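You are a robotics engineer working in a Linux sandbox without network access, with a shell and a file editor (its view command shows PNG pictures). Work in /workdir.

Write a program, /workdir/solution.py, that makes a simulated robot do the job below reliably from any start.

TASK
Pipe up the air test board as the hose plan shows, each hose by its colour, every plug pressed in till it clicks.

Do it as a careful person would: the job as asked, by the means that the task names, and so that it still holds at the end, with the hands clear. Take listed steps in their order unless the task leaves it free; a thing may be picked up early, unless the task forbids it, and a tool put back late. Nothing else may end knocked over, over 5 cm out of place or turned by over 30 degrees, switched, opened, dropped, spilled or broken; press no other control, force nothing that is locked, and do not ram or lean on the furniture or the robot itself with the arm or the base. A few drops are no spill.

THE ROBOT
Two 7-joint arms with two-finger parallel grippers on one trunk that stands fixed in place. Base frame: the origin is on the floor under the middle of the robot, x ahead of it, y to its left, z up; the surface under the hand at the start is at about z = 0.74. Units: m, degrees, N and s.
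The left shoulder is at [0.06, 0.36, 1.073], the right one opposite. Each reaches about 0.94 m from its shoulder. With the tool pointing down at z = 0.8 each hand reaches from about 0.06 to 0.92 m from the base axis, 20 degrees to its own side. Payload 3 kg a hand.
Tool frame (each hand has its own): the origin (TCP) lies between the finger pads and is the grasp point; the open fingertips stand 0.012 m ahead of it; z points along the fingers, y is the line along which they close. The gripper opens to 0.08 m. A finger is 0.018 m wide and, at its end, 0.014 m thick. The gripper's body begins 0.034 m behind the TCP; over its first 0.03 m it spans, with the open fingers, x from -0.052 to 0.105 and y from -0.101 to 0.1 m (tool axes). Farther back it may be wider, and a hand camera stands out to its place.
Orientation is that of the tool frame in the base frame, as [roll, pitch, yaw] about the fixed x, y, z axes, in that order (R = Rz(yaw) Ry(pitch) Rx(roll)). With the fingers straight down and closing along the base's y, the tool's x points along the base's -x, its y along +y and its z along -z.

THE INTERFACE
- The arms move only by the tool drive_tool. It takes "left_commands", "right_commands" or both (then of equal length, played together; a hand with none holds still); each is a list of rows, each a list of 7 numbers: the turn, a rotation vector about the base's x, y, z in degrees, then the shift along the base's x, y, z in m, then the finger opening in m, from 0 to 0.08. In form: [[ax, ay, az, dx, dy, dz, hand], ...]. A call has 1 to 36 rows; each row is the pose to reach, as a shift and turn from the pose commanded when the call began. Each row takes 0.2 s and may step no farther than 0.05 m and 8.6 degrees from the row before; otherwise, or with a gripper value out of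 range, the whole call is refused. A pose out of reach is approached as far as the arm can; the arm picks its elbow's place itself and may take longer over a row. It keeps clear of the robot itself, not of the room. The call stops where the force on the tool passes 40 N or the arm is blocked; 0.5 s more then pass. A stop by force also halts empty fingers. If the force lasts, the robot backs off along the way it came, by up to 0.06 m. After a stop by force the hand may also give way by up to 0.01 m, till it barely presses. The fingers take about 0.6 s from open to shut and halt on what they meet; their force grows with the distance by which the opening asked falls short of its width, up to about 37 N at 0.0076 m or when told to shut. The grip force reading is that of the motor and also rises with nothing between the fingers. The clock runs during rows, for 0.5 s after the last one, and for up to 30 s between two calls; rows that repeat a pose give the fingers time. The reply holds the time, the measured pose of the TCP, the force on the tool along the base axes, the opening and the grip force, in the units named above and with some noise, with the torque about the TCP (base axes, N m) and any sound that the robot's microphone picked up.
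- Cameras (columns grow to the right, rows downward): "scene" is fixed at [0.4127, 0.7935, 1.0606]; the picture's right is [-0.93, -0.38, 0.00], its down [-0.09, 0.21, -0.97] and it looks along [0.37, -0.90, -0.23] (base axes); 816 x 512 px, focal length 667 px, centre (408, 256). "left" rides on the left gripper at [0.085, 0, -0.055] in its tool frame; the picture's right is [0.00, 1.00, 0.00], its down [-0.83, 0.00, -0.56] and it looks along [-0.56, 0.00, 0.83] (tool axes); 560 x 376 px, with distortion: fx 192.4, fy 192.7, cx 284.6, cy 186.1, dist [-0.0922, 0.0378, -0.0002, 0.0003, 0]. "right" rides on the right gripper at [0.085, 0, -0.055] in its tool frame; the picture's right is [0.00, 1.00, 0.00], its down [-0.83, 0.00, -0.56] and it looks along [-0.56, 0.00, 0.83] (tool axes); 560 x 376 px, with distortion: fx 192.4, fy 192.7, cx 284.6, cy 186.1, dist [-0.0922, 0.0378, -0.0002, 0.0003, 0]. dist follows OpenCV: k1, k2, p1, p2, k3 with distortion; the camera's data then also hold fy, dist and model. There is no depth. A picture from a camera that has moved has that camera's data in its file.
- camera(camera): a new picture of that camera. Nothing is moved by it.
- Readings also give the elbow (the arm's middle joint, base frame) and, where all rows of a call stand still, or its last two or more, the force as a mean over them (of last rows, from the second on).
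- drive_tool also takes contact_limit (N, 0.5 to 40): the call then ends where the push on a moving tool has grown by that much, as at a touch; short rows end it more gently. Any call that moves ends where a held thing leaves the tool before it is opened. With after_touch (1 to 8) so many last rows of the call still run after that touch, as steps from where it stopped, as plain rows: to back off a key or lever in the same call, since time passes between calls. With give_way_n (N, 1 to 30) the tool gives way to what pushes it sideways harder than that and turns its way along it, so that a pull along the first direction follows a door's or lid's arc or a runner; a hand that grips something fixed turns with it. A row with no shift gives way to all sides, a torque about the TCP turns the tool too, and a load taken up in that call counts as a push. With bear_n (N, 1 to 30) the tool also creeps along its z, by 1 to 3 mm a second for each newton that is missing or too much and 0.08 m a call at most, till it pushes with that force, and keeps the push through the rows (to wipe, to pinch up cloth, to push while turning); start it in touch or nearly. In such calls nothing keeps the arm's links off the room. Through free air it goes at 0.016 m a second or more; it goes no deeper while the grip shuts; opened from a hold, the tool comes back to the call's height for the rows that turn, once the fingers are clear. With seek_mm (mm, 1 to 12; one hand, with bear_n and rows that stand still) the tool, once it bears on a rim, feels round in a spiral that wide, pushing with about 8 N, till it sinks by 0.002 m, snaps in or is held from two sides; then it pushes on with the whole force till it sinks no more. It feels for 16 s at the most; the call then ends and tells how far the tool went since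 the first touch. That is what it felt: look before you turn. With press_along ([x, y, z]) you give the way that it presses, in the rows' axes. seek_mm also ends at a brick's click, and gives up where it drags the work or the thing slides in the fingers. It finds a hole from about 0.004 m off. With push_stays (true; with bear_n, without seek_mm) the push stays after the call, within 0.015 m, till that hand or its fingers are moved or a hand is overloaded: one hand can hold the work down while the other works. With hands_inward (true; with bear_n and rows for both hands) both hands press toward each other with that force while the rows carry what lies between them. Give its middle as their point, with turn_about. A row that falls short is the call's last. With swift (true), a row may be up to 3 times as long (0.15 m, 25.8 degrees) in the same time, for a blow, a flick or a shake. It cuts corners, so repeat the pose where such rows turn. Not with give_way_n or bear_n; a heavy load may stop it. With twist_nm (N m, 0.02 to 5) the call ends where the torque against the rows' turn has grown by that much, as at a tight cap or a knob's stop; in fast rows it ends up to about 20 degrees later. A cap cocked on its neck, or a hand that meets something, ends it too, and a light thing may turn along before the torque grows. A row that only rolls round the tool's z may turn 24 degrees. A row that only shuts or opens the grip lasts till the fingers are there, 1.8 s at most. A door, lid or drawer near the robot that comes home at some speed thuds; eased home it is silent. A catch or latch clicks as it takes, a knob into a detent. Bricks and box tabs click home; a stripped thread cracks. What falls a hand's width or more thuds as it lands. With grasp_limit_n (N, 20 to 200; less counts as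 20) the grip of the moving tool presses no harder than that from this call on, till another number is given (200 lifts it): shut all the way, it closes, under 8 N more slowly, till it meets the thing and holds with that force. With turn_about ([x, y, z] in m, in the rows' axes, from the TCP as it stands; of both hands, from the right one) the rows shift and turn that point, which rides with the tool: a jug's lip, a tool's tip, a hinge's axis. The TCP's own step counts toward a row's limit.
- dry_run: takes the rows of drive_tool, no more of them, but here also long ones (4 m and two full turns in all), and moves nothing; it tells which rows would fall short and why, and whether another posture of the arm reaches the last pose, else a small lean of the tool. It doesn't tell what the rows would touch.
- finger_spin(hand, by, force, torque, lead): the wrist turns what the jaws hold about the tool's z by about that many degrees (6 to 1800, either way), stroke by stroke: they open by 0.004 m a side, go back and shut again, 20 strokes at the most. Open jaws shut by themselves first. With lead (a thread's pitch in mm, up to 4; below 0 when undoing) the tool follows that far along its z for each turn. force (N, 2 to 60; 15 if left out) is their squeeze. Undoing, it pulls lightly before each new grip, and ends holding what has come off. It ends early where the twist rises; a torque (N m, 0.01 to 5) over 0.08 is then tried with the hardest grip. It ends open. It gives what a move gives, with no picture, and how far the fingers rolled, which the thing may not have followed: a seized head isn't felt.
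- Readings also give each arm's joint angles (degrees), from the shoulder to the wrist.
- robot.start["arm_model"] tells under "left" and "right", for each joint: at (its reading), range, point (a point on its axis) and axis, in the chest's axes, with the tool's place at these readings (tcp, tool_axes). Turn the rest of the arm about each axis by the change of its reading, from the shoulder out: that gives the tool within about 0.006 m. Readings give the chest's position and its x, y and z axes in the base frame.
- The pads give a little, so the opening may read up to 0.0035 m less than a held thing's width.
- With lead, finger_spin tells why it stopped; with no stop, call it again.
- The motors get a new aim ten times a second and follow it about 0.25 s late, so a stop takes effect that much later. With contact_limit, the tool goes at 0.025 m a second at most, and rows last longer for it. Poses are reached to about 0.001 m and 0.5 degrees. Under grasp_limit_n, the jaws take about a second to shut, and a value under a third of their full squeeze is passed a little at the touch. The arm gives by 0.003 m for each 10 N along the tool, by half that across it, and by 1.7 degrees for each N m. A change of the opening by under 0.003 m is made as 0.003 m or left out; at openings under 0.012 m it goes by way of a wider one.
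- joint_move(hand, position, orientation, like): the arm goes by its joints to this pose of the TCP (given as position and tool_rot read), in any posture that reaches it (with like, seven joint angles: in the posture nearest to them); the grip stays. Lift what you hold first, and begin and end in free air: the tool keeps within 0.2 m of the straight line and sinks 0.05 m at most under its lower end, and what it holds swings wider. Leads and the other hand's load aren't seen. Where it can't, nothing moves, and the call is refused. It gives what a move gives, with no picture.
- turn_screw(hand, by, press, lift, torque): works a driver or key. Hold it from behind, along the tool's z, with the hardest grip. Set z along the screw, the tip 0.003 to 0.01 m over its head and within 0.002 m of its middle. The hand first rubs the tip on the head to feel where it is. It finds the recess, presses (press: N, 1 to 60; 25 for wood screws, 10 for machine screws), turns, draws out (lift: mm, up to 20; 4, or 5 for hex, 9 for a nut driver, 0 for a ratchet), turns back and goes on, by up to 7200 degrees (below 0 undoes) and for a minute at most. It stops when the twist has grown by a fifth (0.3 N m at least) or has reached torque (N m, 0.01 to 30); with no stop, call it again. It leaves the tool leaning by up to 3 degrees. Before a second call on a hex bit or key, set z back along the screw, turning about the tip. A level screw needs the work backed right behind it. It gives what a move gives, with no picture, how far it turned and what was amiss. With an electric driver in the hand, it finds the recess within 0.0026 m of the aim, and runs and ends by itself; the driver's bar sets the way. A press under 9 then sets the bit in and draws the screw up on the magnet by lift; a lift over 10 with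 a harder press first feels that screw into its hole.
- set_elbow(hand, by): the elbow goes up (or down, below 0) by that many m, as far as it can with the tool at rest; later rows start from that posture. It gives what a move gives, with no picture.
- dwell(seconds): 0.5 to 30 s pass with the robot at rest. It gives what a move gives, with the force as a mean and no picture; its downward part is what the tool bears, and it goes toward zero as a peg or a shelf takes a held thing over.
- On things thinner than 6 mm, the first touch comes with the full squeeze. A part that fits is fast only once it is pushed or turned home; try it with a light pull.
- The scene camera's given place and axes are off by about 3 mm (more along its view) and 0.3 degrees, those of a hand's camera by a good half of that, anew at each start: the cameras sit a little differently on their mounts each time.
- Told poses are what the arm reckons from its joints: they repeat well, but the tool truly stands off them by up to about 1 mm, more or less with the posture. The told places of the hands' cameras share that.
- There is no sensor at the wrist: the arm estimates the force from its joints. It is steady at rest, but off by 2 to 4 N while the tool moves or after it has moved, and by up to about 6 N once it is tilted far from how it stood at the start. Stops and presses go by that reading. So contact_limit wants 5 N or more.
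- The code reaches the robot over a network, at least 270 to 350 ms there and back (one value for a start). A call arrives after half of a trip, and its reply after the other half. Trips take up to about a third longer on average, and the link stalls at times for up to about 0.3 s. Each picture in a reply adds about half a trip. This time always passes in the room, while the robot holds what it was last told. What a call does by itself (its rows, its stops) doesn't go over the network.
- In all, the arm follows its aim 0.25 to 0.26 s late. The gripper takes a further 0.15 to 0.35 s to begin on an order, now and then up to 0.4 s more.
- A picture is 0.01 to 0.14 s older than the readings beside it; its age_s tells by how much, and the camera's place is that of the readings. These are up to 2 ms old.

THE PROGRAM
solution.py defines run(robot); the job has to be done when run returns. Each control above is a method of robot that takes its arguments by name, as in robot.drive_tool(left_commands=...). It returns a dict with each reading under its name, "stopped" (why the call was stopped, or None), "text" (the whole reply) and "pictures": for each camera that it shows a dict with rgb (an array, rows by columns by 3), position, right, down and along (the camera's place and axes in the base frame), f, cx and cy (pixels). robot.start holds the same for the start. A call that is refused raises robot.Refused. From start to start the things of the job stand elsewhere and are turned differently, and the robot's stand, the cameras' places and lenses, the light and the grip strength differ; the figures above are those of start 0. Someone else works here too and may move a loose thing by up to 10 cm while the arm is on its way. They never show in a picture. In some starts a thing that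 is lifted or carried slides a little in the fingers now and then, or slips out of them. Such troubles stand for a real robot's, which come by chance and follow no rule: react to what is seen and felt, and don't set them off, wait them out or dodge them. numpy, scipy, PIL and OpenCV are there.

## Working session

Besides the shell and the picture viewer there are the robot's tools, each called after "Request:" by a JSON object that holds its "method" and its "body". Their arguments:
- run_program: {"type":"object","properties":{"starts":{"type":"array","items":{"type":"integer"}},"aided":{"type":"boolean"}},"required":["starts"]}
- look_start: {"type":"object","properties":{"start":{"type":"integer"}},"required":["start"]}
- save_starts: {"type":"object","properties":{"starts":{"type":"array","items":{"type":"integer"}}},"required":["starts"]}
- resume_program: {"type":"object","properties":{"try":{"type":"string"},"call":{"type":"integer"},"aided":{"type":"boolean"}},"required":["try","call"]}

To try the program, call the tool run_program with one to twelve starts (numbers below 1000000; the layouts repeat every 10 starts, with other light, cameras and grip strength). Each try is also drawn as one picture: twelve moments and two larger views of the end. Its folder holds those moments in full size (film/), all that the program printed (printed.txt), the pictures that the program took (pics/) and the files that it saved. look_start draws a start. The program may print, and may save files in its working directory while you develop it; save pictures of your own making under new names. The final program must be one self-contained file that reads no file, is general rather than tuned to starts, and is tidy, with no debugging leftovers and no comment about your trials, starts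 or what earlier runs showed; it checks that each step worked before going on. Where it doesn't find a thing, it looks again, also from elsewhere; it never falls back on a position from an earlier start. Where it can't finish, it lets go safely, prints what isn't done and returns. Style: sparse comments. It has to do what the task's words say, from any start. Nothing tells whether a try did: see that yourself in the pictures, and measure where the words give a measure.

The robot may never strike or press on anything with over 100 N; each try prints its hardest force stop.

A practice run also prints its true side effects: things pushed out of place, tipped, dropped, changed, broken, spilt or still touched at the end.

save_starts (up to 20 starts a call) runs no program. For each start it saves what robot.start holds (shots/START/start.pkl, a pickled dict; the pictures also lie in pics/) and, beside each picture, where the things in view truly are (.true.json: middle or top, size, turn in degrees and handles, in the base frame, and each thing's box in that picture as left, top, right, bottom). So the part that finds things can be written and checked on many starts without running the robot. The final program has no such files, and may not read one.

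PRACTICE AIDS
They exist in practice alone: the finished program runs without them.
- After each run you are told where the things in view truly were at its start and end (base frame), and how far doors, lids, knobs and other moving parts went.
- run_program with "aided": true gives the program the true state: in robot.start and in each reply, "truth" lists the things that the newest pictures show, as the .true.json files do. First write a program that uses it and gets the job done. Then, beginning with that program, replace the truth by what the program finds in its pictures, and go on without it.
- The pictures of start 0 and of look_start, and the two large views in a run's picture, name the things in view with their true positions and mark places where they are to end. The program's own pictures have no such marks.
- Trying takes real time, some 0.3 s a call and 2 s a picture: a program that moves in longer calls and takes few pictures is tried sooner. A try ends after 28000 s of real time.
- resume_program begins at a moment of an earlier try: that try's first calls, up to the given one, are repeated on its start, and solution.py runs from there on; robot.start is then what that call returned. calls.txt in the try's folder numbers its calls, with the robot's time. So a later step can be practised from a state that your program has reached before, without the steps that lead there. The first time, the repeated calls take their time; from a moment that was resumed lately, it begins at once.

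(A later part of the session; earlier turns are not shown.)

View /workdir/v/a.png

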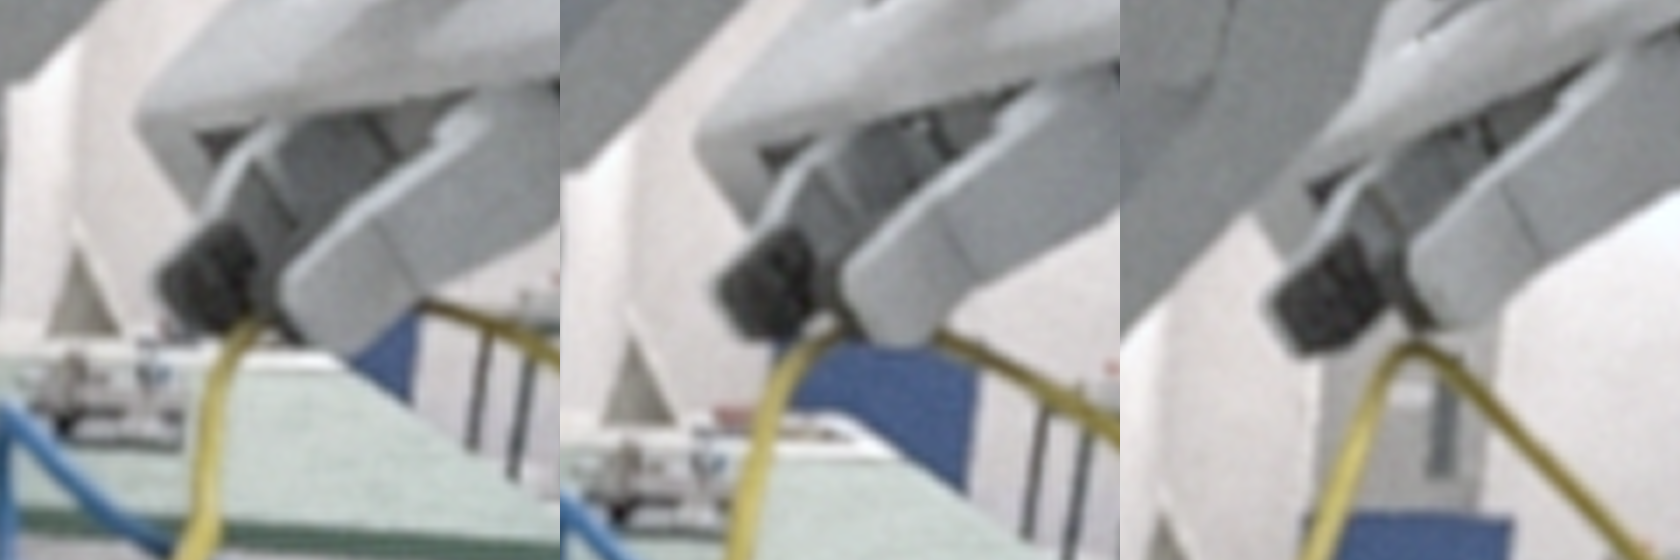

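```bash
cd /workdir && ls && wc -l src/*.py && cat src/c_motion.py
```

```text
__pycache__
dev
mk.sh
pics
runs
shots
solution.py
src
start0
v
  168 src/a_geometry.py
  368 src/b_vision.py
  211 src/c_motion.py
  572 src/d_job.py
 1319 total

class Arm:
    """The arm's kinematics, to tell beforehand which poses it reaches."""

    def __init__(self, start, hand):
        model, chest = start["arm_model"][hand], np.array(start["chest position"])
        self.zero, self.limits = np.radians(model["at"]), np.radians(model["range"])
        self.points, self.axes = np.array(model["point"]) + chest, unit(np.array(model["axis"]))
        u, _, v = np.linalg.svd(np.array(model["tool_axes"]).T)
        self.tool = np.array(model["tcp"]) + chest, u @ v
        self.home = pose((0.69, 0.46 * SIDE[hand], 1.03), 0, 0)
        self.posture = self.follow(self.zero, steps([pose(self.tool[0], 0, 0), self.home]))

    def forward(self, joints):
        turn, shift, points, axes = np.eye(3), np.zeros(3), [], []
        for point, axis, angle in zip(self.points, self.axes, joints - self.zero):
            points.append(turn @ point + shift)
            axes.append(turn @ axis)
            turn = turn @ turned(axis * angle)
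            shift = points[-1] - turn @ point
        at = turn @ self.tool[0] + shift
        return at, turn @ self.tool[1], np.vstack([np.cross(axes, at - np.array(points)).T, np.transpose(axes)])

    def follow(self, joints, path):
        """The joint angles at the end of the path; None if it leads out of reach."""
        low, high = self.limits.T + np.radians([[3], [-3]])
        low[3] = np.radians(40)
        for p in path:
            for _ in range(4):
                at, axes, slope = self.forward(joints)
                error = np.r_[p[:3] - at, cv2.Rodrigues(axes_of(p) @ axes.T)[0].ravel()]
                change = np.zeros(7)
                for _ in range(2):
                    free = slope * ((joints + change).clip(low, high) == joints + change)
                    change = (joints + change).clip(low, high) - joints
                    change += free.T @ np.linalg.solve(free @ free.T + 1e-4 * np.eye(6), error - slope @ change)
                joints = (joints + change).clip(low, high)
            if np.linalg.norm(error) > 0.004:
                return None
        return joints

    def reaches(self, *poses):
        return self.follow(self.posture, steps([self.home, *poses], 0.05, 10)) is not None

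    def eased(self, p):
        """The pose with a lean at which the wrist travels easily."""
        return leaning(p, np.clip(15 + 220 * (np.linalg.norm((p[:3] - self.points[0])[:2]) - 0.74), 15, 45))


def span_of(a, b, step, turn):
    return max(np.linalg.norm(b[:3] - a[:3]) / step, np.linalg.norm(b[3:] - a[3:]) / turn)


def steps(poses, step=0.02, turn=5):
    path = []
    for a, b in zip(poses, poses[1:]):
        count = max(1, int(np.ceil(span_of(a, b, step, turn))))
        path += [a + (b - a) * k / count for k in range(1, count + 1)]
    return path


@functools.lru_cache
def hand_shell(opening):
    """Points on the hand's surface, in the tool's axes."""
    points = []
    for box in hand_boxes(opening):
        pitch = 3.5 if box[1] < 11 and box[0] > -11 else 7 if box[4] > -100 else 14
        lines = [np.linspace(a, b, int((b - a) / pitch) + 2) for a, b in box.reshape(3, 2)]
        cells = np.stack(np.meshgrid(*lines), -1).reshape(-1, 3)
        points.append(cells[np.any((cells == box[::2]) | (cells == box[1::2]), 1)])
    for a, b in (((75, -58), (93, -46)), ((93, -46), (109, -66)), ((109, -66), (92, -80)), ((75, -58), (30, -90))):
        points += [[(x, y, z) for y in (-12.5, -6, 0, 6, 12.5)] for x, z in np.linspace(a, b, 7)]
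    return np.concatenate(points) * MM


def box_gap(points, boxes):
    """Least distance of the points from the boxes; below 0 inside."""
    boxes = np.array(boxes, float)
    out = np.maximum(boxes[:, ::2] - points[:, None], points[:, None] - boxes[:, 1::2])
    return np.min(np.linalg.norm(out.clip(0), axis=2) + out.max(2).clip(None, 0))


def hands_gap(*hands):
    """Least distance in mm between two hands, each given as (pose, opening)."""
    hands = [(p, round(max(opening, 0.013), 3)) for p, opening in hands]
    return min(box_gap((hand_shell(mine)[::3] @ axes_of(p).T + p[:3] - q[:3]) @ axes_of(q) / MM,
                       [*hand_boxes(theirs), (30, 109, -13, 13, -95, -46)])
               for (p, mine), (q, theirs) in itertools.permutations(hands))


class Hands:
    """Both hands: their commanded poses, what they hold, and their cameras."""

    def __init__(self, robot):
        self.robot, self.reading = robot, robot.start
        self.arms = {h: Arm(robot.start, h) for h in HANDS}
        self.aim = {h: self.measured(h) for h in HANDS}
        self.opening = {h: min(0.08, self.width(h)) for h in HANDS}
        self.held = dict.fromkeys(HANDS)
        self.heard = Counter()
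        self.errors = {h: np.zeros(6) for h in HANDS}

    def measured(self, hand):
        axes = Rotation.from_euler("xyz", self.reading[hand + "_tool_rot"], degrees=True).as_matrix()
        return np.array(self.reading[hand + "_position"]), axes

    def width(self, hand):
        return self.reading[hand + "_grip_width"]

    def force(self, hand):
        return np.array(self.reading[hand + "_contact_force"])

    def joints(self, hand):
        return np.radians(self.reading[hand + "_joint angles"])

    def pose(self, hand):
        at, axes = self.aim[hand]
        yaw = wound(hand, yaw_of(np.cross(axes[:, 1], Z)))
        return pose(at, yaw, np.degrees(np.arctan2(axes[:, 2] @ heading(yaw), -axes[2, 2])))

    def resync(self, hand):
        """After a stop the arm's aim is only roughly known: take it from where the hand rests."""
        (at, axes), (aim, aim_axes) = self.measured(hand), self.aim[hand]
        if np.linalg.norm(at - aim) > 0.0016 or np.linalg.norm(turn_of(axes @ aim_axes.T)) > 0.02:
            self.aim[hand] = at, axes

    def look(self, hand):
        picture = self.robot.camera(camera=hand)["pictures"][hand]
        self.resync(hand)
        blinds = [(*self.measured(h), self.width(h)) for h in HANDS]
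        return View(picture, hand, blinds).correct(self.errors[hand])

    def move(self, *legs, feel=None):
        """Run the legs one after the other; with `feel`, stop at a push of so many N. A leg maps hands to
        poses, and may give `step` (m a row), `smooth`, `grip` (hand: opening) and `wait` (rows at its end)."""
        now, grips, rows = {h: self.pose(h) for h in HANDS}, dict(self.opening), []
        used = [h for h in HANDS if any(h in leg or h in leg.get("grip", ()) for leg in legs)]
        for leg in legs:
            grips = {**grips, **leg.get("grip", {})}
            to = {h: leg.get(h, now[h]) for h in used}
            span = max(span_of(now[h], to[h], leg.get("step", 0.04), 7) for h in used)
            smooth = leg.get("smooth", False)
            count = max(1, int(np.ceil(span * (1.5 if smooth else 1))))
            for k in [*range(1, count + 1), *[count] * leg.get("wait", 0)]:
                share = 3 * (k / count) ** 2 - 2 * (k / count) ** 3 if smooth else k / count
                rows.append({h: (now[h] + (to[h] - now[h]) * share, grips[h]) for h in used})
            now.update(to)
        self.check_path(rows)
        while rows:
            rows = self.send(rows, {"contact_limit": feel} if feel else {})

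    def check_path(self, rows):
        hands = {h: (self.pose(h), self.opening[h]) for h in HANDS}
        least = min(5, hands_gap(*hands.values()) - 1)
        for row in rows:
            hands.update(row)
            if hands_gap(*hands.values()) < least:
                raise OutOfReach("the hands would meet")

    def send(self, rows, limits):
        """Drive as many of the rows as fit in one call, and give back the rest."""
        commands = {h: [np.zeros(7)] for h in rows[0]}
        count = 0
        for row in rows[:36]:
            new = {h: np.r_[np.degrees(turn_of(axes_of(p) @ self.aim[h][1].T)), p[:3] - self.aim[h][0], grip]
                   for h, (p, grip) in row.items()}
            if count and any(np.linalg.norm((new[h] - commands[h][-1])[:3]) > 8.4 for h in row):
                break
            for h in row:
                commands[h].append(new[h])
            count += 1
        commands = {h + "_commands": np.array(c[1:]).tolist() for h, c in commands.items()}
        self.take(self.robot.drive_tool(**commands, **limits))
        stopped, short = self.reading["stopped"], []
        for h, (p, grip) in rows[count - 1].items():
            if "out of reach" in self.reading["text"] and np.linalg.norm(self.measured(h)[0] - p[:3]) > 0.002:
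                short.append(h)
            self.aim[h] = self.measured(h) if stopped or h in short else (p[:3], axes_of(p))
            self.opening[h] = 0.0 if self.held[h] else min(0.08, self.width(h)) if stopped else grip
        self.check_grips()
        if stopped:
            raise Trouble(stopped)
        if short:
            raise OutOfReach(f"the {short[0]} hand fell short")
        return rows[count:]

    def take(self, reading):
        self.reading = reading
        for line in reading["text"].split("\n"):
            if line.startswith("heard"):
                self.heard.update(re.findall(r"\w+", line))

    def check_grips(self):
        """A grip with score 0 still holds the hose, but not squarely by a plug."""
        before = dict(self.held)
        for h, grip in before.items():
            if grip and self.width(h) < 0.0012:
                self.held[h] = None
            elif grip and grip.score and not 0.0105 < self.width(h) < 0.015:
                self.held[h] = grip._replace(score=0)
        if any(self.held[h] is not before[h] for h in HANDS):
            raise Trouble("a plug slipped in the fingers")

    def unwind(self, hand):
        """With the hand at home, bring the elbow and wrist back to their usual posture."""
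        arm = self.arms[hand]
        if np.abs(self.joints(hand) - arm.posture).max() > np.radians(12):
            self.take(self.robot.joint_move(hand=hand, position=arm.home[:3].tolist(), orientation=[180, 0, 180],
                                            like=np.degrees(arm.posture).tolist()))
            self.aim[hand] = self.measured(hand)
```

```bash
cd /workdir && cat src/d_job.py | head -420
```

```text
class Job:
    def __init__(self, robot):
        self.hands = Hands(robot)
        self.arms, self.held, self.move = self.hands.arms, self.hands.held, self.hands.move
        self.board = self.sign = self.link = self.unlatched = None
        self.plan, self.seated, self.pinches = [], set(), Counter()
        self.faults = Trouble, robot.Refused

    def room(self, p, opening=LOOSE, ports=None):
        """Least distance in mm of a hand from the table, the board, the sign and the plugs in these ports."""
        points = p[:3] + hand_shell(opening) @ axes_of(p).T
        plugs = [(x - r, x + r, y - r, y + r, -9, top)
                 for x, y in map(PORTS.get, self.seated if ports is None else ports) for r, top in ((7, 27), (3, 42))]
        return min(box_gap(self.board.local(points), [*BLOCKS, *plugs]), box_gap(self.sign.local(points), [SHEET]),
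                   (points[:, 2].min() - TABLE) / MM + 6)

    def go_home(self, *hands):
        starts = {}
        for hand in hands:
            p, arm = self.hands.pose(hand), self.arms[hand]
            if span_of(p, arm.home, 0.005, 2) > 1:
                lifted = shifted(p, (0, 0.07 * SIDE[hand], max(0, 1.0 - p[2])))
                starts[hand] = leaning(lifted, min(p[4], arm.eased(p)[4]))
        if starts:
            self.move(starts, {h: self.arms[h].home for h in starts})
        for hand in starts:
            self.hands.unwind(hand)

    def look_round(self, x, y, z, yaw, lean, opening=0.08):
        poses = {h: pose(self.board.at(x, SIDE[h] * y - 7, z), self.board.yaw + SIDE[h] * yaw, lean) for h in HANDS}
        used = [h for h in HANDS if self.arms[h].reaches(leaning(poses[h], min(lean, 15)), poses[h])]
        if used:
            self.move({**{h: poses[h] for h in used}, "grip": dict.fromkeys(used, opening), "wait": 1})
        return [self.hands.look(h) for h in used]

    def survey(self, dx, dy, dz):
        """Find the board, true up the hand cameras on it, and read the plan; the viewpoints move by so many mm."""
        self.board = spot_board([View(picture) for picture in self.hands.robot.start["pictures"].values()])
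        above = self.look_round(60 + dx, 135 + dy, 135 + dz, 0, 5)
        self.board = spot_board(above) if above else self.board
        ahead = self.look_round(100 + dx, 135 + dy, 165 + dz, -10, 45)
        self.go_home(*HANDS)
        aside = self.look_round(50 + dx, 350 + dy, 120 + dz, 90, -34)
        board, errors = self.board, self.hands.errors
        for reach in (0.007, 0.003):
            board, errors, matches = adjust(above + ahead + aside, board, errors, reach)
        if matches >= 18 and ahead:
            self.board, self.hands.errors = board, errors
            self.sign = spot_sign(ahead, board)
            plan = read_plan(ahead, self.sign)
            if 2 * len(plan) == len(PORTS):
                self.plan = plan

    def grasps(self, hand, view, colour, plug):
        """Ways to take a lying plug, or failing that its hose: (cost, pose, opening, grip)."""
        clutter = np.max([view.purity(c) for c in COLOURS], 0)
        across = np.cross(Z, plug.axis)
        for lean, back, price in ((-45, 0, 0), (-20, 0, 30), (0, 0, 30), (0, 0.05, 45), (0, 0.07, 47), (0, 0.09, 49)):
            at = plug.at - (back or 0.004) * plug.axis
            if back:
                line = np.r_[at[:2], TABLE + 0.003] + np.arange(-10, 11)[:, None] * MM * across
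                on = view.sample(view.purity(colour), line) > 0.5
                if not 2 < on.sum() < 10:
                    continue
                at = line[on].mean(0)
            for twist, aside in itertools.product((0,) if back else range(-30, 31, 10), (0, 0.002, -0.002)):
                yaw = wound(hand, yaw_of(-plug.axis) + twist)
                opening = 0.013 if back else round(0.022 + 0.0002 * abs(twist), 3)
                height = 0.0015 + 0.012 * np.cos(np.radians(lean)) - 0.009 * np.sin(np.radians(lean))
                middle = at + aside * across
                p = pose(np.r_[middle[:2], TABLE + height] - heading(yaw) * lean * 0.004 / 45, yaw, lean)
                finger = opening / 2 + np.arange(0, 15) * MM
                marks = grid(middle, heading(yaw), heading(yaw + 90), np.arange(-11, 16) * MM, np.r_[finger, -finger])
                crowd = np.mean(view.sample(clutter, marks) > 0.65)
                cost = price + 0.2 * abs(twist) + 500 * abs(aside) + 250 * crowd + 10 * abs(at[0] - 0.7)
                yield cost, p, opening, Plug(GRIP, grip_axis(90 + lean), 0 if back else 1)

    def best_grasp(self, choices):
        """The cheapest of (cost, pose, opening, grip, hand, ...) that has room and is in reach."""
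        for choice in sorted(choices, key=lambda c: c[0]):
            p, opening, hand = choice[1], choice[2], choice[4]
            if self.room(p, opening) > 5 and self.arms[hand].reaches(shifted(p, 0.1 * Z), p):
                return choice
        return None

    def fetch(self, link):
        """Pick a hose for this link off the table."""
        self.link, colour = link, link[0]
        for x, y, z in ((60, 410, 150), (-20, 350, 190), (110, 480, 190), (60, 270, 190)):
            choices = []
            for view in self.look_round(x, y, z, 90, -34):
                for plug in lying_plugs(view, colour, view.at, 0.35):
                    extra = 25 * (1 - uncovered(view, colour, plug))
                    choices += [(cost + extra, *rest, view.hand, plug)
                                for cost, *rest in self.grasps(view.hand, view, colour, plug)]
            choice = self.best_grasp(choices)
            if choice:
                break
        else:
            raise Trouble(f"no {colour} hose was found in reach")
        _, p, opening, _, hand, plug = choice
        self.go_home(OTHER[hand])
        for _ in range(3):
            self.move({hand: shifted(p, 0.06 * Z), "grip": {hand: opening + 0.008}, "wait": 1})
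            view = self.hands.look(hand)
            near = [q for q in lying_plugs(view, colour, plug.at, 0.1) if np.linalg.norm(q.at - plug.at) < 0.012]
            choice = self.best_grasp((*way, hand) for q in near for way in self.grasps(hand, view, colour, q))
            if not choice:
                raise Trouble(f"the {colour} hose is not where it lay")
            steady, (_, p, opening, grip, _), plug = span_of(p, choice[1], 0.008, 12) < 1, choice, near[0]
            if steady:
                break
        self.move({hand: shifted(p, 0.025 * Z), "grip": {hand: opening}, "wait": 1},
                  {hand: p, "step": 0.008, "wait": 1})
        self.close(hand, grip)

    def close(self, hand, grip):
        self.move({"grip": {hand: 0.0}, "wait": 3})
        width = self.hands.width(hand)
        if not (0.0105 < width < 0.015 if grip.score else 0.0012 < width < 0.007):
            self.move({"grip": {hand: LOOSE}, "wait": 2})
            raise Trouble(f"the {hand} hand missed its plug")
        self.held[hand] = grip

    def station(self, hand, turn=0):
        """Where a hand holds up the hose so that the free plug hangs beside the board."""
        side = SIDE[hand]
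        low = np.array([0.67, side * min(0.27, side * self.board.at(0, side * 290)[1]), 0.93])
        yaw, lean = turn - 70 * side, min(45, grip_angle(self.held[hand]))
        return pose(low + HANG[self.link[0]] * Z - 0.045 * heading(yaw), yaw, lean), low

    def hoist(self, hand):
        """Lift the hose straight up till it hangs free, and carry it to the station."""
        arm, now, (high, _) = self.arms[hand], self.hands.pose(hand), self.station(hand)
        if span_of(now, high, 0.01, 3) < 1:
            return
        self.go_home(OTHER[hand])
        if np.linalg.norm(now[:3] - high[:3]) < 0.09:
            self.move({hand: high, "smooth": True})
        elif box_gap(self.board.local(now[None, :3]) * [1, 1, 0], [PLATE]) < 60:
            ups = [arm.eased(pose((0.68, y, high[2]), now[3], 0)) for y in np.linspace(now[1], high[1], 8)]
            self.move({hand: next((up for up in ups if arm.reaches(up)), ups[-1])}, feel=GENTLE)
            self.move({hand: leaning(high, 15), "step": 0.02}, {hand: high, "smooth": True})
        else:
            up = shifted(now, 0.1 * Z)
            middle = pose(np.r_[(now[:2] + high[:2]) / 2, max(up[2], high[2] - 0.12)], (now[3] + high[3]) / 2, 0)
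            self.move({hand: up, "step": 0.025}, {hand: middle, "step": 0.03},
                      {hand: leaning(high, 10), "step": 0.03}, {hand: high, "smooth": True})

    def sight(self, hand, yaw, low):
        """Find the hanging plug from afar, then from close by once it has stopped swinging."""
        colour = self.link[0]
        for aside, back in ((0.08, 0.09), (0.11, 0.14), (0.03, 0.14)):
            at = low + 0.04 * Z - back * heading(yaw) + aside * heading(yaw + 90 * SIDE[hand])
            p = carrying(GRIP, at, yaw, 47)
            self.move({hand: self.arms[hand].eased(p), "grip": {hand: 0.05}}, {hand: p, "wait": 4})
            first = self.hands.look(hand)
            found = hanging_plugs(first, colour, low, 0.12)
            if found:
                break
        else:
            raise Trouble(f"the free {colour} plug was not seen")
        plug = min(found, key=lambda q: q.at[2])
        self.move({hand: shifted(carrying(GRIP, plug.at, yaw, 47), -0.05 * heading(yaw)), "wait": 2})
        last = None
        for _ in range(6):
            second = self.hands.look(hand)
            found, ray = hanging_plugs(second, colour, plug.at, 0.05), unit(plug.at - second.at)
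            if found and last and np.linalg.norm(np.cross(found[0].at - last[0].at, ray)) < 0.0008:
                break
            last = found
            self.move({"grip": {hand: 0.05}, "wait": 2})
        if not found:
            raise Trouble(f"the free {colour} plug was lost from sight")
        loose = firmness(np.eye(3), (0.02, 0.02, 0.02)), firmness(np.eye(3), (0.15, 0.15, 0.15))
        guesses = found[0], found[0]._replace(axis=plug.axis)
        plug = max((fit_plug([first, second], colour, q, *loose) for q in guesses), key=lambda q: q.score)
        return plug if plug.score > 0.7 else found[0]

    def catch(self, hand):
        """Hang the hose from the other hand, and take the free plug with this one."""
        holder = OTHER[hand]
        self.hoist(holder)
        (high, low), yaw = self.station(holder), 50 * SIDE[holder]
        plug = self.sight(hand, yaw, low)
        if slant_of(plug, yaw) < -10:
            # A bent hose points its plug at the hand: turn it away.
            turns = [turn for turn in SIDE[holder] * np.array([0, -55, -30, 45, 85])
                     if not turn or self.arms[holder].reaches(high, self.station(holder, turn)[0])]
            turn = min(turns, key=lambda turn: abs(slant_of(plug, yaw - turn) - 5))
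            self.move({hand: shifted(self.hands.pose(hand), -0.09 * heading(yaw))},
                      {holder: self.station(holder, turn)[0], "smooth": True})
            plug = self.sight(hand, yaw, low)
        slant = slant_of(plug, yaw)
        lean, opening = np.clip(47 + slant, 45, 60), 0.036 + 0.025 * abs(plug.axis @ heading(yaw + 90))
        self.move({hand: carrying(GRIP, plug.at, yaw, lean), "step": 0.015, "grip": {hand: opening}, "wait": 1})
        self.close(hand, Plug(GRIP, grip_axis(lean - slant), 1))

    def abreast(self, at):
        half = 0.06 if self.link[0] == "red" else 0.08
        return {h: pose(at + half * SIDE[h] * Y, -80 * SIDE[h], 15) for h in HANDS}

    def let_go(self, hand):
        """Let this hand's end of the hose hang from the other hand."""
        high, _ = self.station(OTHER[hand])
        now = [self.hands.pose(h) for h in HANDS]
        apart = self.abreast(np.r_[0.68, (now[0][1] + now[1][1]) / 2, 1.03])
        if abs(now[0][2] - now[1][2]) < 0.13:
            self.move(apart, {OTHER[hand]: leaning(high, 15),
                              hand: apart[hand] + np.r_[high[:3] - apart[OTHER[hand]][:3] - 0.03 * Z, 0, 0]})
        self.held[hand] = None
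        p = self.hands.pose(hand)
        self.move({"grip": {hand: 0.05}, "wait": 4}, {hand: shifted(p, -0.1 * heading(p[3]))}, {OTHER[hand]: high})

    def beside(self, hand, work, at):
        """The pose in which the other hand waits and watches while this one works at a place."""
        other, side = OTHER[hand], -SIDE[hand]
        opening, gap = (0.0, 12) if self.held[other] else (0.08, 30)
        spots = [(70, 120, 120, 80, 32), (20, 125, 120, 70, 40), (-10, 130, 120, 60, 40), (-40, 130, 120, 50, 40),
                 (-70, 130, 120, 40, 40)][1 if self.board.local(at)[0] > 100 else 0:]
        if self.held[other] and self.link[0] == "red":
            spots = [(70, 45, 95, 95, 25), (70, 45, 95, 85, 25)]
        for x, y, z, yaw, lean in spots:
            p = pose(at + self.board.axes @ np.array([x, side * y, z]) * MM, self.board.yaw - side * yaw, lean)
            while min(hands_gap((p, opening), (shifted(work, up * Z), LOOSE)) for up in (-0.04, 0, 0.025)) < gap:
                p = shifted(p, 0.005 * side * Y)
            if self.arms[other].reaches(shifted(p, 0.1 * Z), p):
                break
        return p

    def bring(self, hand, p, at):
        """Bring a hand from above to a pose near a place; the other hand goes along or goes home."""
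        other, arm = OTHER[hand], self.arms[hand]
        now = {h: self.hands.pose(h) for h in HANDS}
        goal = {hand: p, other: self.beside(hand, p, at)} if self.held[other] else {hand: p}
        if span_of(now[hand], p, 0.05, 14) < 1:
            return self.move({**goal, "wait": 1}, feel=GENTLE)
        tethered = self.held[hand] and self.seated & set(self.link)
        level = at[2] + (0.1 if tethered and self.link[0] == "red" else 0.14)
        over = np.r_[p[:2], max(level, p[2]), p[3:]]
        rise = max(0, level - now[hand][2]) * Z
        if self.held[other]:
            both = {hand: arm.eased(over), other: shifted(goal[other], (over[2] - p[2]) * Z + 0.03 * SIDE[other] * Y)}
            if span_of(now[hand], p, 0.3, 60) < 1 and max(q[2] for q in now.values()) < 1.05:
                legs = [{h: shifted(now[h], rise) for h in HANDS}, both]
            else:
                self.move(self.abreast(np.r_[0.68, (now[hand][1] + now[other][1] + at[1]) / 3, 1.03]), both)
                legs = []
        else:
            self.go_home(other)
            start = shifted(now[hand], rise)
            legs = [{hand: start}, {hand: arm.eased(start)}, {hand: arm.eased(over)}]
            if not self.held[hand]:
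                self.move(*legs)
                legs = []
        self.move(*legs, {hand: over}, {**goal, "wait": 1}, feel=GENTLE)

    def watch(self, hand, at):
        """Bring the free hand's camera to where it sees this hand's plug from the side."""
        other = OTHER[hand]
        p = self.beside(hand, self.hands.pose(hand), at)
        if not self.held[other] and span_of(self.hands.pose(other), p, 0.03, 10) > 1:
            with contextlib.suppress(OutOfReach):
                self.move({other: leaning(shifted(p, 0.08 * Z + 0.07 * SIDE[other] * Y), 15), "grip": {other: 0.08}},
                          {other: p, "step": 0.02, "wait": 1})

    def port_yaw(self, hand, name, plug):
        """The heading with the most room at the port, or None if this grip leaves none."""
        options = []
        inward = -SIDE[hand] * (40 if self.link[0] == "red" else 25 if is_far(name) else 10)
        for yaw in range(-40, 41, 5):
            p = carrying(plug.at, self.board.port(name) + SEAT * Z, self.board.yaw + yaw, grip_angle(plug))
            room = self.room(p, LOOSE, self.seated - {name})
            if room > 4:
                options.append((min(room, 12) - 0.08 * abs(yaw - inward), p))
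        for _, p in sorted(options, key=lambda o: -o[0]):
            if self.arms[hand].reaches(self.arms[hand].eased(shifted(p, 0.15 * Z)), shifted(p, 0.11 * Z), p):
                return p[3]
        return None

    def pivot(self, hand):
        """Swing the plug into line with the fingers by pushing its stem against a block."""
        plug, board, angle = self.held[hand], self.board, 15
        swung = Plug(plug.at + 0.0105 * (grip_axis(angle) - plug.axis), grip_axis(angle), plug.score)
        face, middle, top = ANVIL[1], PORTS["P"][1], ANVIL[5]
        start = carrying(tip_of(plug), board.at(face + 8, middle, top - 8), board.yaw, 10)
        end = carrying(tip_of(swung), board.at(face + 1, middle, top - 8), board.yaw, 10)
        self.bring(hand, shifted(start, 0.035 * Z), board.at(face, middle))
        clear = shifted(end, 0.008 * board.axes[:, 0])
        self.move({hand: start, "step": 0.012}, {hand: end, "step": 0.004, "wait": 2},
                  {hand: clear}, {hand: shifted(clear, 0.04 * Z)})
        self.held[hand] = swung

    def measure(self, hand, name):
        """See how the plug sits in the fingers, against the port mouths round it."""
        colour, port, plug = self.link[0], self.board.port(name), self.held[hand]
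        views = [anchor(self.hands.look(h), self.board, PORTS.keys() - self.seated, port) for h in HANDS]
        at, axes = self.hands.measured(hand)
        firm = firmness(axes.T, (0.003, 0.001, 0.003)), firmness(axes.T, (0.12, 0.005, 0.12))
        fits = []
        for slide, swing in itertools.product((0, 0.005, -0.005), (0, 18, -18, 40)):
            axis = grip_axis(grip_angle(plug) + swing)
            guess = Plug(at + axes @ (plug.at + (0.0105 + slide) * axis - 0.0105 * plug.axis), axes @ axis, 0)
            fits.append(fit_plug(views, colour, guess, *firm))
            if fits[0].score > 0.8:
                break
        fit = max(fits, key=lambda f: f.score - 0.08 * (f is not fits[0]))
        if fit.score > 0.45:
            fit = centred(views[HANDS.index(hand)], colour, fit, axes[:, 1])
            self.held[hand] = Plug((fit.at - at) @ axes, fit.axis @ axes, fit.score)
        return fit.score > 0.45

    def insert(self, hand, name):
        port, height, pivots = self.board.port(name), 0.025, 0
        offsets = [(0, 0), (-1, 0), (1.5, 0), (-2.5, 0), (0, 1.5), (0, -1.5), (3, 0)]
        for _ in range(12):
            plug = self.held[hand]
            yaw = self.port_yaw(hand, name, plug)
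            if yaw is None and grip_angle(plug) > 20 and pivots < 2:
                self.pivot(hand)
                pivots += 1
                continue
            if yaw is None or not offsets or height > 0.09:
                break
            hover = port + (height + 0.015 * (len(offsets) % 3 == 2)) * Z
            self.bring(hand, carrying(tip_of(plug), hover, yaw, grip_angle(plug)), port)
            self.watch(hand, port)
            if not self.measure(hand, name):
                height += 0.02
            elif abs(grip_angle(self.held[hand]) - grip_angle(plug)) < 8:
                if self.enter(hand, name, yaw, *offsets.pop(0)) and self.press(hand, name):
                    return
        self.held[hand] = self.held[hand]._replace(score=0)
        raise Trouble(f"this grip does not bring the plug into port {name}")

    def sweep(self, hand, name, centre):
        """Circle the plug's tip just over the mouth, to brush slack hoses from under the barrel."""
        other, tries = OTHER[hand], self.pinches[name]
        radii = np.arange(min(0.027, 0.015 + 0.006 * tries), 0, -0.003)
        rays = [[shifted(centre, radius * heading(yaw)) for radius in radii]
                for yaw in np.arange(0, 406, 45) * (-1) ** tries + 90 * tries]
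        circle = [next((p for p in ray if self.room(p, 0.013) > 3), centre) for ray in rays]
        self.move({hand: centre, other: shifted(self.hands.pose(other), radii[0] * SIDE[other] * Y), "step": 0.008},
                  *[{hand: p, "step": 0.008} for p in (*circle, centre)])

    def depth(self, hand, name):
        at, axes = self.hands.measured(hand)
        return (self.board.port(name) - at - axes @ tip_of(self.held[hand]))[2]

    def enter(self, hand, name, yaw, ahead, aside):
        """Dip the plug's tip at the mouth, so many mm off the aim, and tell whether it went in."""
        plug = self.held[hand]
        ahead -= grip_angle(plug) < 33
        aim = self.board.port(name) + MM * (ahead * heading(yaw) + aside * heading(yaw + 90))
        mouth = carrying(tip_of(plug), aim, yaw, grip_angle(plug))
        if self.seated:
            self.sweep(hand, name, shifted(mouth, 0.0025 * Z))
        self.move({hand: shifted(mouth, 0.004 * Z), "step": 0.008, "wait": 1},
                  {hand: shifted(mouth, -0.0085 * Z), "step": 0.004, "wait": 1})
        if self.depth(hand, name) > 0.003:
            return True
        self.move({hand: shifted(mouth, 0.01 * Z), "step": 0.008})
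        return False

    def clicks(self, *legs):
        before = self.hands.heard["snap"]
        self.move(*legs)
        return self.hands.heard["snap"] > before

    def push(self, hand, start, force=None):
        """Push down by a set way, or on from there to about that force; the arm yields outward, so aim inward."""
        reach = 0.016
        if force:
            reach = start[2] - self.hands.pose(hand)[2] + np.clip((force - self.hands.force(hand)[2]) / 1500, 0, 0.005)
        way = -Z - 0.2 * unit((start[:3] - self.arms[hand].points[0]) * [1, 1, 0])
        return self.clicks({hand: shifted(start, reach * way), "step": 0.004, "wait": 2})

    def wiggle(self, hand):
        p = self.hands.pose(hand)
        return self.clicks(*[{hand: shifted(p, 0.003 * heading(yaw)), "step": 0.002} for yaw in (0, 180, 90, 270)],
                           {hand: p, "wait": 1})

    def play(self, hand, p):
        """How far the hand goes to and fro sideways; a plug in its port holds it."""
        side, ends = heading(p[3] + 90), []
        for way in (1, -1):
            self.move({hand: shifted(p, 0.0035 * way * side), "wait": 2})
            ends.append(self.hands.measured(hand)[0] @ side)
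        self.move({hand: p})
        return ends[0] - ends[1]

    def press(self, hand, name):
        """Press an entered plug home by its barrel, or else with the fingertips on its shoulder.

        Where it stops short, as on a hose under the barrel, draw it out again and return False."""
        hands, port = self.hands, self.board.port(name)

        def slack():
            return np.r_[hands.measured(hand)[0], hands.pose(hand)[3:]]

        def release():
            self.move({hand: slack(), "step": 0.006}, {"grip": {hand: LOOSE}, "wait": 4})

        start = np.r_[slack()[:2], hands.pose(hand)[2:]]
        clicked = self.push(hand, start)
        if not clicked and self.pinches[name] < 2 and self.depth(hand, name) < 0.0086:
            self.pinches[name] += 1
            self.move({hand: shifted(start, 0.025 * Z), "step": 0.006})
            return False
        clicked = clicked or self.push(hand, start, 26) or self.wiggle(hand)
        if not clicked and self.play(hand, shifted(slack(), 0.001 * Z)) > 0.0055:
            raise Trouble(f"the plug went beside port {name}")
        self.seated.add(name)
        self.held[hand], self.unlatched = None, None if clicked else name
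        release()
        if not clicked:
            start = carrying(FINGERTIP, port + (TIP - RIMS[-1][0] - 0.008) * Z, *start[3:])
            self.move({hand: start, "step": 0.008, "wait": 1}, {"grip": {hand: 0.0}, "wait": 4})
```

```bash
cd /workdir && sed -n 420,580p src/d_job.py; cat mk.sh; cat v/t0.py; echo ------; cat v/t1.py; echo -----; cat v/show.py; echo ----; cat dev/log.py
```

```text
            self.move({hand: start, "step": 0.008, "wait": 1}, {"grip": {hand: 0.0}, "wait": 4})
            if any(self.push(hand, start, force) for force in (None, 27, 31)) or self.wiggle(hand):
                self.unlatched = None
            release()
        self.check_seats([hands.look(h) for h in HANDS], {name})
        self.pinches.update({self.unlatched})
        self.withdraw(hand, name)
        if self.unlatched:
            raise Trouble(f"the plug is not home in {name}")
        return True

    def withdraw(self, hand, name):
        """Lift the open hand off a plug. If the hose has caught on the hand, back out from under it."""
        p, out = self.hands.pose(hand), 0.04 * SIDE[hand]
        clear = shifted(p, -0.035 * axes_of(p)[:, 2])
        try:
            self.move({hand: clear}, {hand: shifted(clear, (0 if is_far(name) else -0.04, out, 0.12))}, feel=10)
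        except Trouble:
            back = leaning(shifted(clear, (-0.06, out / 2, 0.02)), p[4] - 12)
            self.move({hand: shifted(clear, 0.015 * Z)}, {hand: back}, {hand: shifted(back, (0, out / 2, 0.1))},
                      feel=GENTLE)

    def check_seats(self, views, names):
        for colour, *ports in self.plan:
            for name in names.intersection(ports):
                if self.pinches[name] < 4 and height_over(views, colour, self.board.port(name)) > 0.0015:
                    self.unlatched = name

    def unplug(self, name):
        """Take a plug out again, to get hold of its hose."""
        usual, port = self.hand_for(name), self.board.port(name)
        for hand, angle in itertools.product((usual, OTHER[usual]), (47, 30, 14)):
            yaw = self.port_yaw(hand, name, Plug(GRIP, grip_axis(angle), 1))
            if yaw is not None and not self.held[hand]:
                break
        else:
            raise Trouble(f"no hand can get at the plug in {name}")
        p = carrying(GRIP, port + (SEAT + 0.002) * Z, yaw, angle)
        self.move({"grip": {hand: LOOSE}})
        self.bring(hand, shifted(p, -0.045 * axes_of(p)[:, 2]), port)
        self.move({hand: p, "step": 0.01, "wait": 1})
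        try:
            self.close(hand, Plug(GRIP + 0.002 * grip_axis(angle), grip_axis(angle), 1))
        finally:
            self.seated.remove(name)
            self.unlatched = None
        self.move({hand: shifted(p, 0.03 * Z), "step": 0.004}, {hand: shifted(p, 0.05 * Z)})

    def inspect(self):
        """Look the board over for ports that stand open and plugs that stand high."""
        self.hands.heard["pop"] = 0
        self.go_home(*HANDS)
        views = self.look_round(70, 135, 175, 0, 5) + self.look_round(80, 150, 175, -70, 20)
        for view in views:
            self.seated -= find_mouths(view, self.board, self.seated, 0.002).keys()
        self.check_seats(views, self.seated)
        self.pinches.update({self.unlatched})
        self.go_home(*HANDS)

    def lay_down(self):
        """Put the held hose out of the hands."""
        holders = [h for h in HANDS if self.held[h]]
        try:
            if len(holders) == 2:
                self.let_go(holders.pop())
            for hand in holders:
                p = self.hands.pose(hand)
                if self.seated & set(self.link):
                    p[2] = self.board.origin[2] + 0.08
                else:
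                    self.hoist(hand)
                    high, low = self.station(hand)
                    self.move({hand: leaning(high, 10)})
                    p = pose((0.68, low[1] + 0.2 * SIDE[hand], TABLE + 0.035), 0, 0)
                self.move({hand: p}, feel=GENTLE)
        finally:
            self.held.update(dict.fromkeys(HANDS))
            self.move({"grip": dict.fromkeys(HANDS, 0.05), "wait": 4})

    def back_off(self):
        """Lift the hands clear of the work."""
        now = {h: self.hands.pose(h) for h in HANDS}
        rise = self.board.origin[2] + (0.08 if any(self.held.values()) else 0.16) - min(p[2] for p in now.values())
        self.move({"grip": {h: max(LOOSE, self.hands.opening[h]) for h in HANDS if not self.held[h]}, "wait": 3})
        self.move({h: shifted(p, max(0, rise) * Z) for h, p in now.items()}, feel=GENTLE)
        self.go_home(*[h for h in HANDS if not self.held[h]])

    def hand_for(self, name):
        """The first port takes the hand on whose side it lies, the second port the other hand."""
        _, first, second = self.link
        lead = self.board.port(first)[1] - (self.board.port(second)[1] if PORTS[first][0] == PORTS[second][0] else 0)
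        hand = "left" if lead > 0 else "right"
        return hand if name == first else OTHER[hand]

    def step(self, todo):
        holders = [h for h in HANDS if self.held[h]]
        rough = [h for h in holders if not self.held[h].score]
        if not holders and self.hands.heard["pop"]:
            return self.inspect()
        if not holders:
            begun = [link for link in todo if self.seated & set(link)]
            self.link = max(begun, key=lambda link: self.unlatched in link, default=None)
        if not self.link:
            return self.fetch(todo[0])
        placed = [name for name in self.link[1:] if name in self.seated]
        if self.unlatched or placed and (rough or not holders):
            self.unplug(self.unlatched or placed[0])
        elif placed:
            self.insert(holders[0], next(name for name in self.link[1:] if name not in placed))
            self.go_home(*HANDS)
            if not self.todo():
                self.inspect()
        elif len(holders) == 1:
            self.catch(OTHER[holders[0]])
        elif rough:
            self.let_go(rough[0])
        else:
            self.insert(self.hand_for(self.link[1]), self.link[1])

    def todo(self):
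        return [link for link in self.plan if self.unlatched in link or not self.seated >= set(link[1:])]

    def attempt(self, *steps):
        for step in steps:
            with contextlib.suppress(*self.faults):
                step()

    def work(self):
        for shift in ((0, 0, 0), (-30, 30, 40), (20, 10, 20), (-10, 15, -10)):
            if not self.plan:
                self.attempt(functools.partial(self.survey, *shift))
        troubles = Counter()
        for _ in range(150):
            todo = [link for link in self.todo() if troubles[link] < 9]
            if not todo:
                break
            try:
                self.step(todo)
            except self.faults as trouble:
                print(f"Trying again: {trouble}".split("(")[0])
                troubles[self.link] += 1
                self.attempt(self.back_off)
                if troubles[self.link] % 3 == 0 and not self.unlatched:
                    self.attempt(self.lay_down, self.back_off)
        self.attempt(self.lay_down, lambda: self.go_home(*HANDS))
        for colour, first, second in self.todo():
            print(f"Not done: the {colour} hose from {second} to {first}.")
        if not self.plan:
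            print("Nothing is done: the board and its plan could not be made out.")


def run(robot):
    Job(robot).work()
#!/bin/bash
# mk.sh [limit] [extra files]
L=${1:-99}; shift
(cat src/[a-e]_*.py; sed "s/^LIMIT = 99/LIMIT = $L/" dev/log.py; for f in "$@"; do cat $f; done) > solution.py && python3 -m py_compile solution.py
def _setup(job, name='PUSHER OUT', hand='right'):
    H = job.hands
    H.reading = H.robot.dwell(seconds=0.5)
    job.held[hand] = None; job.seated.add(name); H.opening[hand] = LOOSE
    for h in HANDS: H.aim[h] = H.measured(h)
    n = [0]
    def snap():
        from PIL import Image
        Image.fromarray(H.robot.camera(camera='scene')['pictures']['scene']['rgb']).save(f'sc{n[0]}.png'); H.look('left'); H.look('right'); n[0] += 1
    def go(*legs, feel=15):
        try: job.move(*legs, feel=feel)
        except Trouble as t: print(str(t)[:30])
    p = H.pose(hand)
    return H, snap, go, p, shifted(p, -0.035 * axes_of(p)[:, 2])
------
def _work(job):
    H, snap, go, p, clear = _setup(job)
    go({'right': clear}); snap()
    for s in (0.3, 0.55, 0.68, 1):
        go({'right': shifted(clear, s * np.array([0, -0.04, 0.12]))}); snap()
Job.work = _work
-----
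exec(open('dev/w.py').read())
ims=[]; r=glob.glob('runs/'+sys.argv[1]+'*')[0]
for k in sorted(glob.glob(r+'/sc*.png')):
    im=cv2.imread(k)[...,::-1]; ims.append(cv2.resize(im[150:340,190:430],None,fx=1.5,fy=1.5,interpolation=cv2.INTER_CUBIC))
n=len(ims); fs=sorted(glob.glob(r+'/v*.pkl'))
for f in fs[0::2]:
    v=as_view(load(f)['view']); im=img(v,1.3)[::-1,::-1]; ims.append(im[60:345,330:690].copy())
for f in fs[1::2]:
    v=as_view(load(f)['view']); im=img(v,360/560)[::-1,::-1]; ims.append(im.copy())
tile(ims,n)
----


# ---- dev wrapper ----
import pickle, traceback, os
LIMIT = 99
TROUBLES = 8
def NEED(a, b): return 1000 * (np.linalg.norm(a[0] - 0.0435 * a[1] - b[0] + 0.0435 * b[1]) + 0.046)
def _dev(job):
    H = job.hands; log = open('log.txt', 'w'); n = [0, 0]; views = []; calls = [globals().get('CALL0', 0)]
    np.set_printoptions(precision=1, suppress=True, linewidth=200)
    def say(*a): print(*a, file=log, flush=True)
    class R:
        def __getattr__(s, k):
            f = getattr(ROBOT, k)
            if not callable(f) or k == 'Refused': return f
            def g(**kw):
                calls[0] += 1; return f(**kw)
            return g
    ROBOT = H.robot; H.robot = R()
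    def wrap(o, name, before=None, after=None):
        f = getattr(o, name)
        def g(*a, **k):
            if before: before(*a, **k)
            r = f(*a, **k)
            if after: after(r, *a, **k)
            return r
        setattr(o, name, g)
    def short(h):
        p, A = H.measured(h); p = p * 1000; yaw = yaw_of(np.cross(A[:, 1], Z)); q = (0, 0, 0, yaw, np.degrees(np.arctan2(A[:, 2] @ heading(yaw), -A[2, 2])))
        return f"{h[0]} {p} y{q[3]:.0f} l{q[4]:.0f} F{np.round(H.force(h)).astype(int)} w{H.width(h)*1000:.1f} q{np.round(np.degrees(H.joints(h))).astype(int)[[0,2,3,4,5,6]]}"
    state = {}
    def pre_send(rows, limits):
        now = {h: (H.pose(h), round(max(H.opening[h], 0.013), 3)) for h in HANDS}; g = r = 999; need = 0
        for row in rows[:36]:
            now.update({h: (p, round(max(o, 0.013), 3)) for h, (p, o) in row.items()})
            g = min(g, hands_gap(*now.values()))
            ends = [(now[h][0][:3] + axes_of(now[h][0]) @ x.at, axes_of(now[h][0]) @ x.axis) for h, x in job.held.items() if x]
            if job.link and ends: ends += [(job.board.port(k) + SEAT * Z, -Z) for k in job.link[1:] if k in job.seated]
            if len(ends) == 2: need = max(need, NEED(*ends))
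            if job.sign: r = min([r] + [job.room(p, round(max(o, 0.013), 3)) for p, o in row.values()])
        state.update(g=g, r=r, need=need, used=list(rows[0]))
    def post_take(_, reading):
        t = reading['text']; notes = [l for l in t.split('\n') if l.startswith('heard') or 'reach' in l]
        say(f"  #{calls[0]} t{reading['time_s']:.0f} gap{state.get('g',0):.0f} room{state.get('r',0):.0f} need{state.get('need',0):.0f}", *[short(h) for h in state.get('used', HANDS)], reading['stopped'] or '', *notes)
    wrap(H, 'send', pre_send); wrap(H, 'take', None, post_take)
    def post_look(v, h):
        d = {k: x for k, x in vars(v).items() if k not in ('grey', 'tints', 'value')}; d['rgb'] = v.rgb.round().clip(0, 255).astype(np.uint8)
        pickle.dump({'view': d, 'held': {h: x and tuple(x) for h, x in job.held.items()}, 'link': job.link, 'seated': job.seated, 'truth': H.reading.get('truth'),
                     'board': job.board and (*job.board.origin, job.board.yaw), 'step': state.get('step')}, open(f'v{calls[0]:04d}.pkl', 'wb'))
        say(f"  #{calls[0]} look {h}")
    wrap(H, 'look', None, post_look)
    def enter(name):
        def f(*a, **k):
            state['step'] = name
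            say(f"{name} {[x for x in a if isinstance(x, str)]} after #{calls[0]}")
            if name == 'back_off':
                import sys; say('TROUBLE', sys.exc_info()[1]); n[1] += 1
            if name == 'fetch':
                n[0] += 1
                if len(job.seated) >= 2 * LIMIT: raise SystemExit
            pickle.dump({'aim': H.aim, 'opening': H.opening, 'held': {h: x and tuple(x) for h, x in job.held.items()}, 'errors': H.errors, 'link': job.link, 'seated': job.seated, 'plan': job.plan, 'extra': {k: getattr(job, k) for k in ('unlatched',)},
                         'board': job.board and (*job.board.origin, job.board.yaw), 'sign': job.sign and (*job.sign.origin[:2], job.sign.yaw)}, open(f's{calls[0]:04d}.pkl', 'wb'))
            if n[1] > TROUBLES: raise SystemExit
        return f
    for name in ('survey', 'fetch', 'catch', 'insert', 'pivot', 'enter', 'press', 'hoist', 'unplug', 'let_go', 'back_off', 'inspect', 'sweep', 'lay_down'):
        if hasattr(job, name): wrap(job, name, enter(name))
    def post_measure(r, h, name, *a):
        p = job.held[h]; at, A = H.measured(h); pickle.dump((at + A @ p.at, A @ p.axis, p.score), open(f'm{calls[0]:04d}.pkl', 'wb')); say(f"  measured {r} at {p.at*1000} angle {grip_angle(p):.1f} side {np.degrees(p.axis[1]):.1f} tip {tip_of(p)*1000} score {p.score:.2f}")
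    wrap(job, 'measure', None, post_measure)
    wrap(job, 'play', None, lambda r, *a: say(f'  play {r*1000:.1f}'))
    wrap(job, 'inspect', None, lambda r: say('  open', set(PORTS) - job.seated))
    job.say = say
    wrap(job, 'sight', None, lambda p, h, yaw, low: say(f'  sight {p.at*1000} slant {slant_of(p, yaw):.0f} aside {slant_of(p, yaw+90):.0f} score {p.score:.2f}'))
    _ho = height_over
    def ho(views, colour, port):
        r = _ho(views, colour, port); say(f'  height {r*1000:.1f}'); return r
    globals()['height_over'] = ho


_init = Job.__init__
def _new(self, robot):
    _init(self, robot); _dev(self)
    if 'HOOK' in globals(): HOOK(self)
Job.__init__ = _new
_run = run
def run(robot):
    try: _run(robot)
    except SystemExit: print('limit')
    except Exception: print(traceback.format_exc()[-700:])
```

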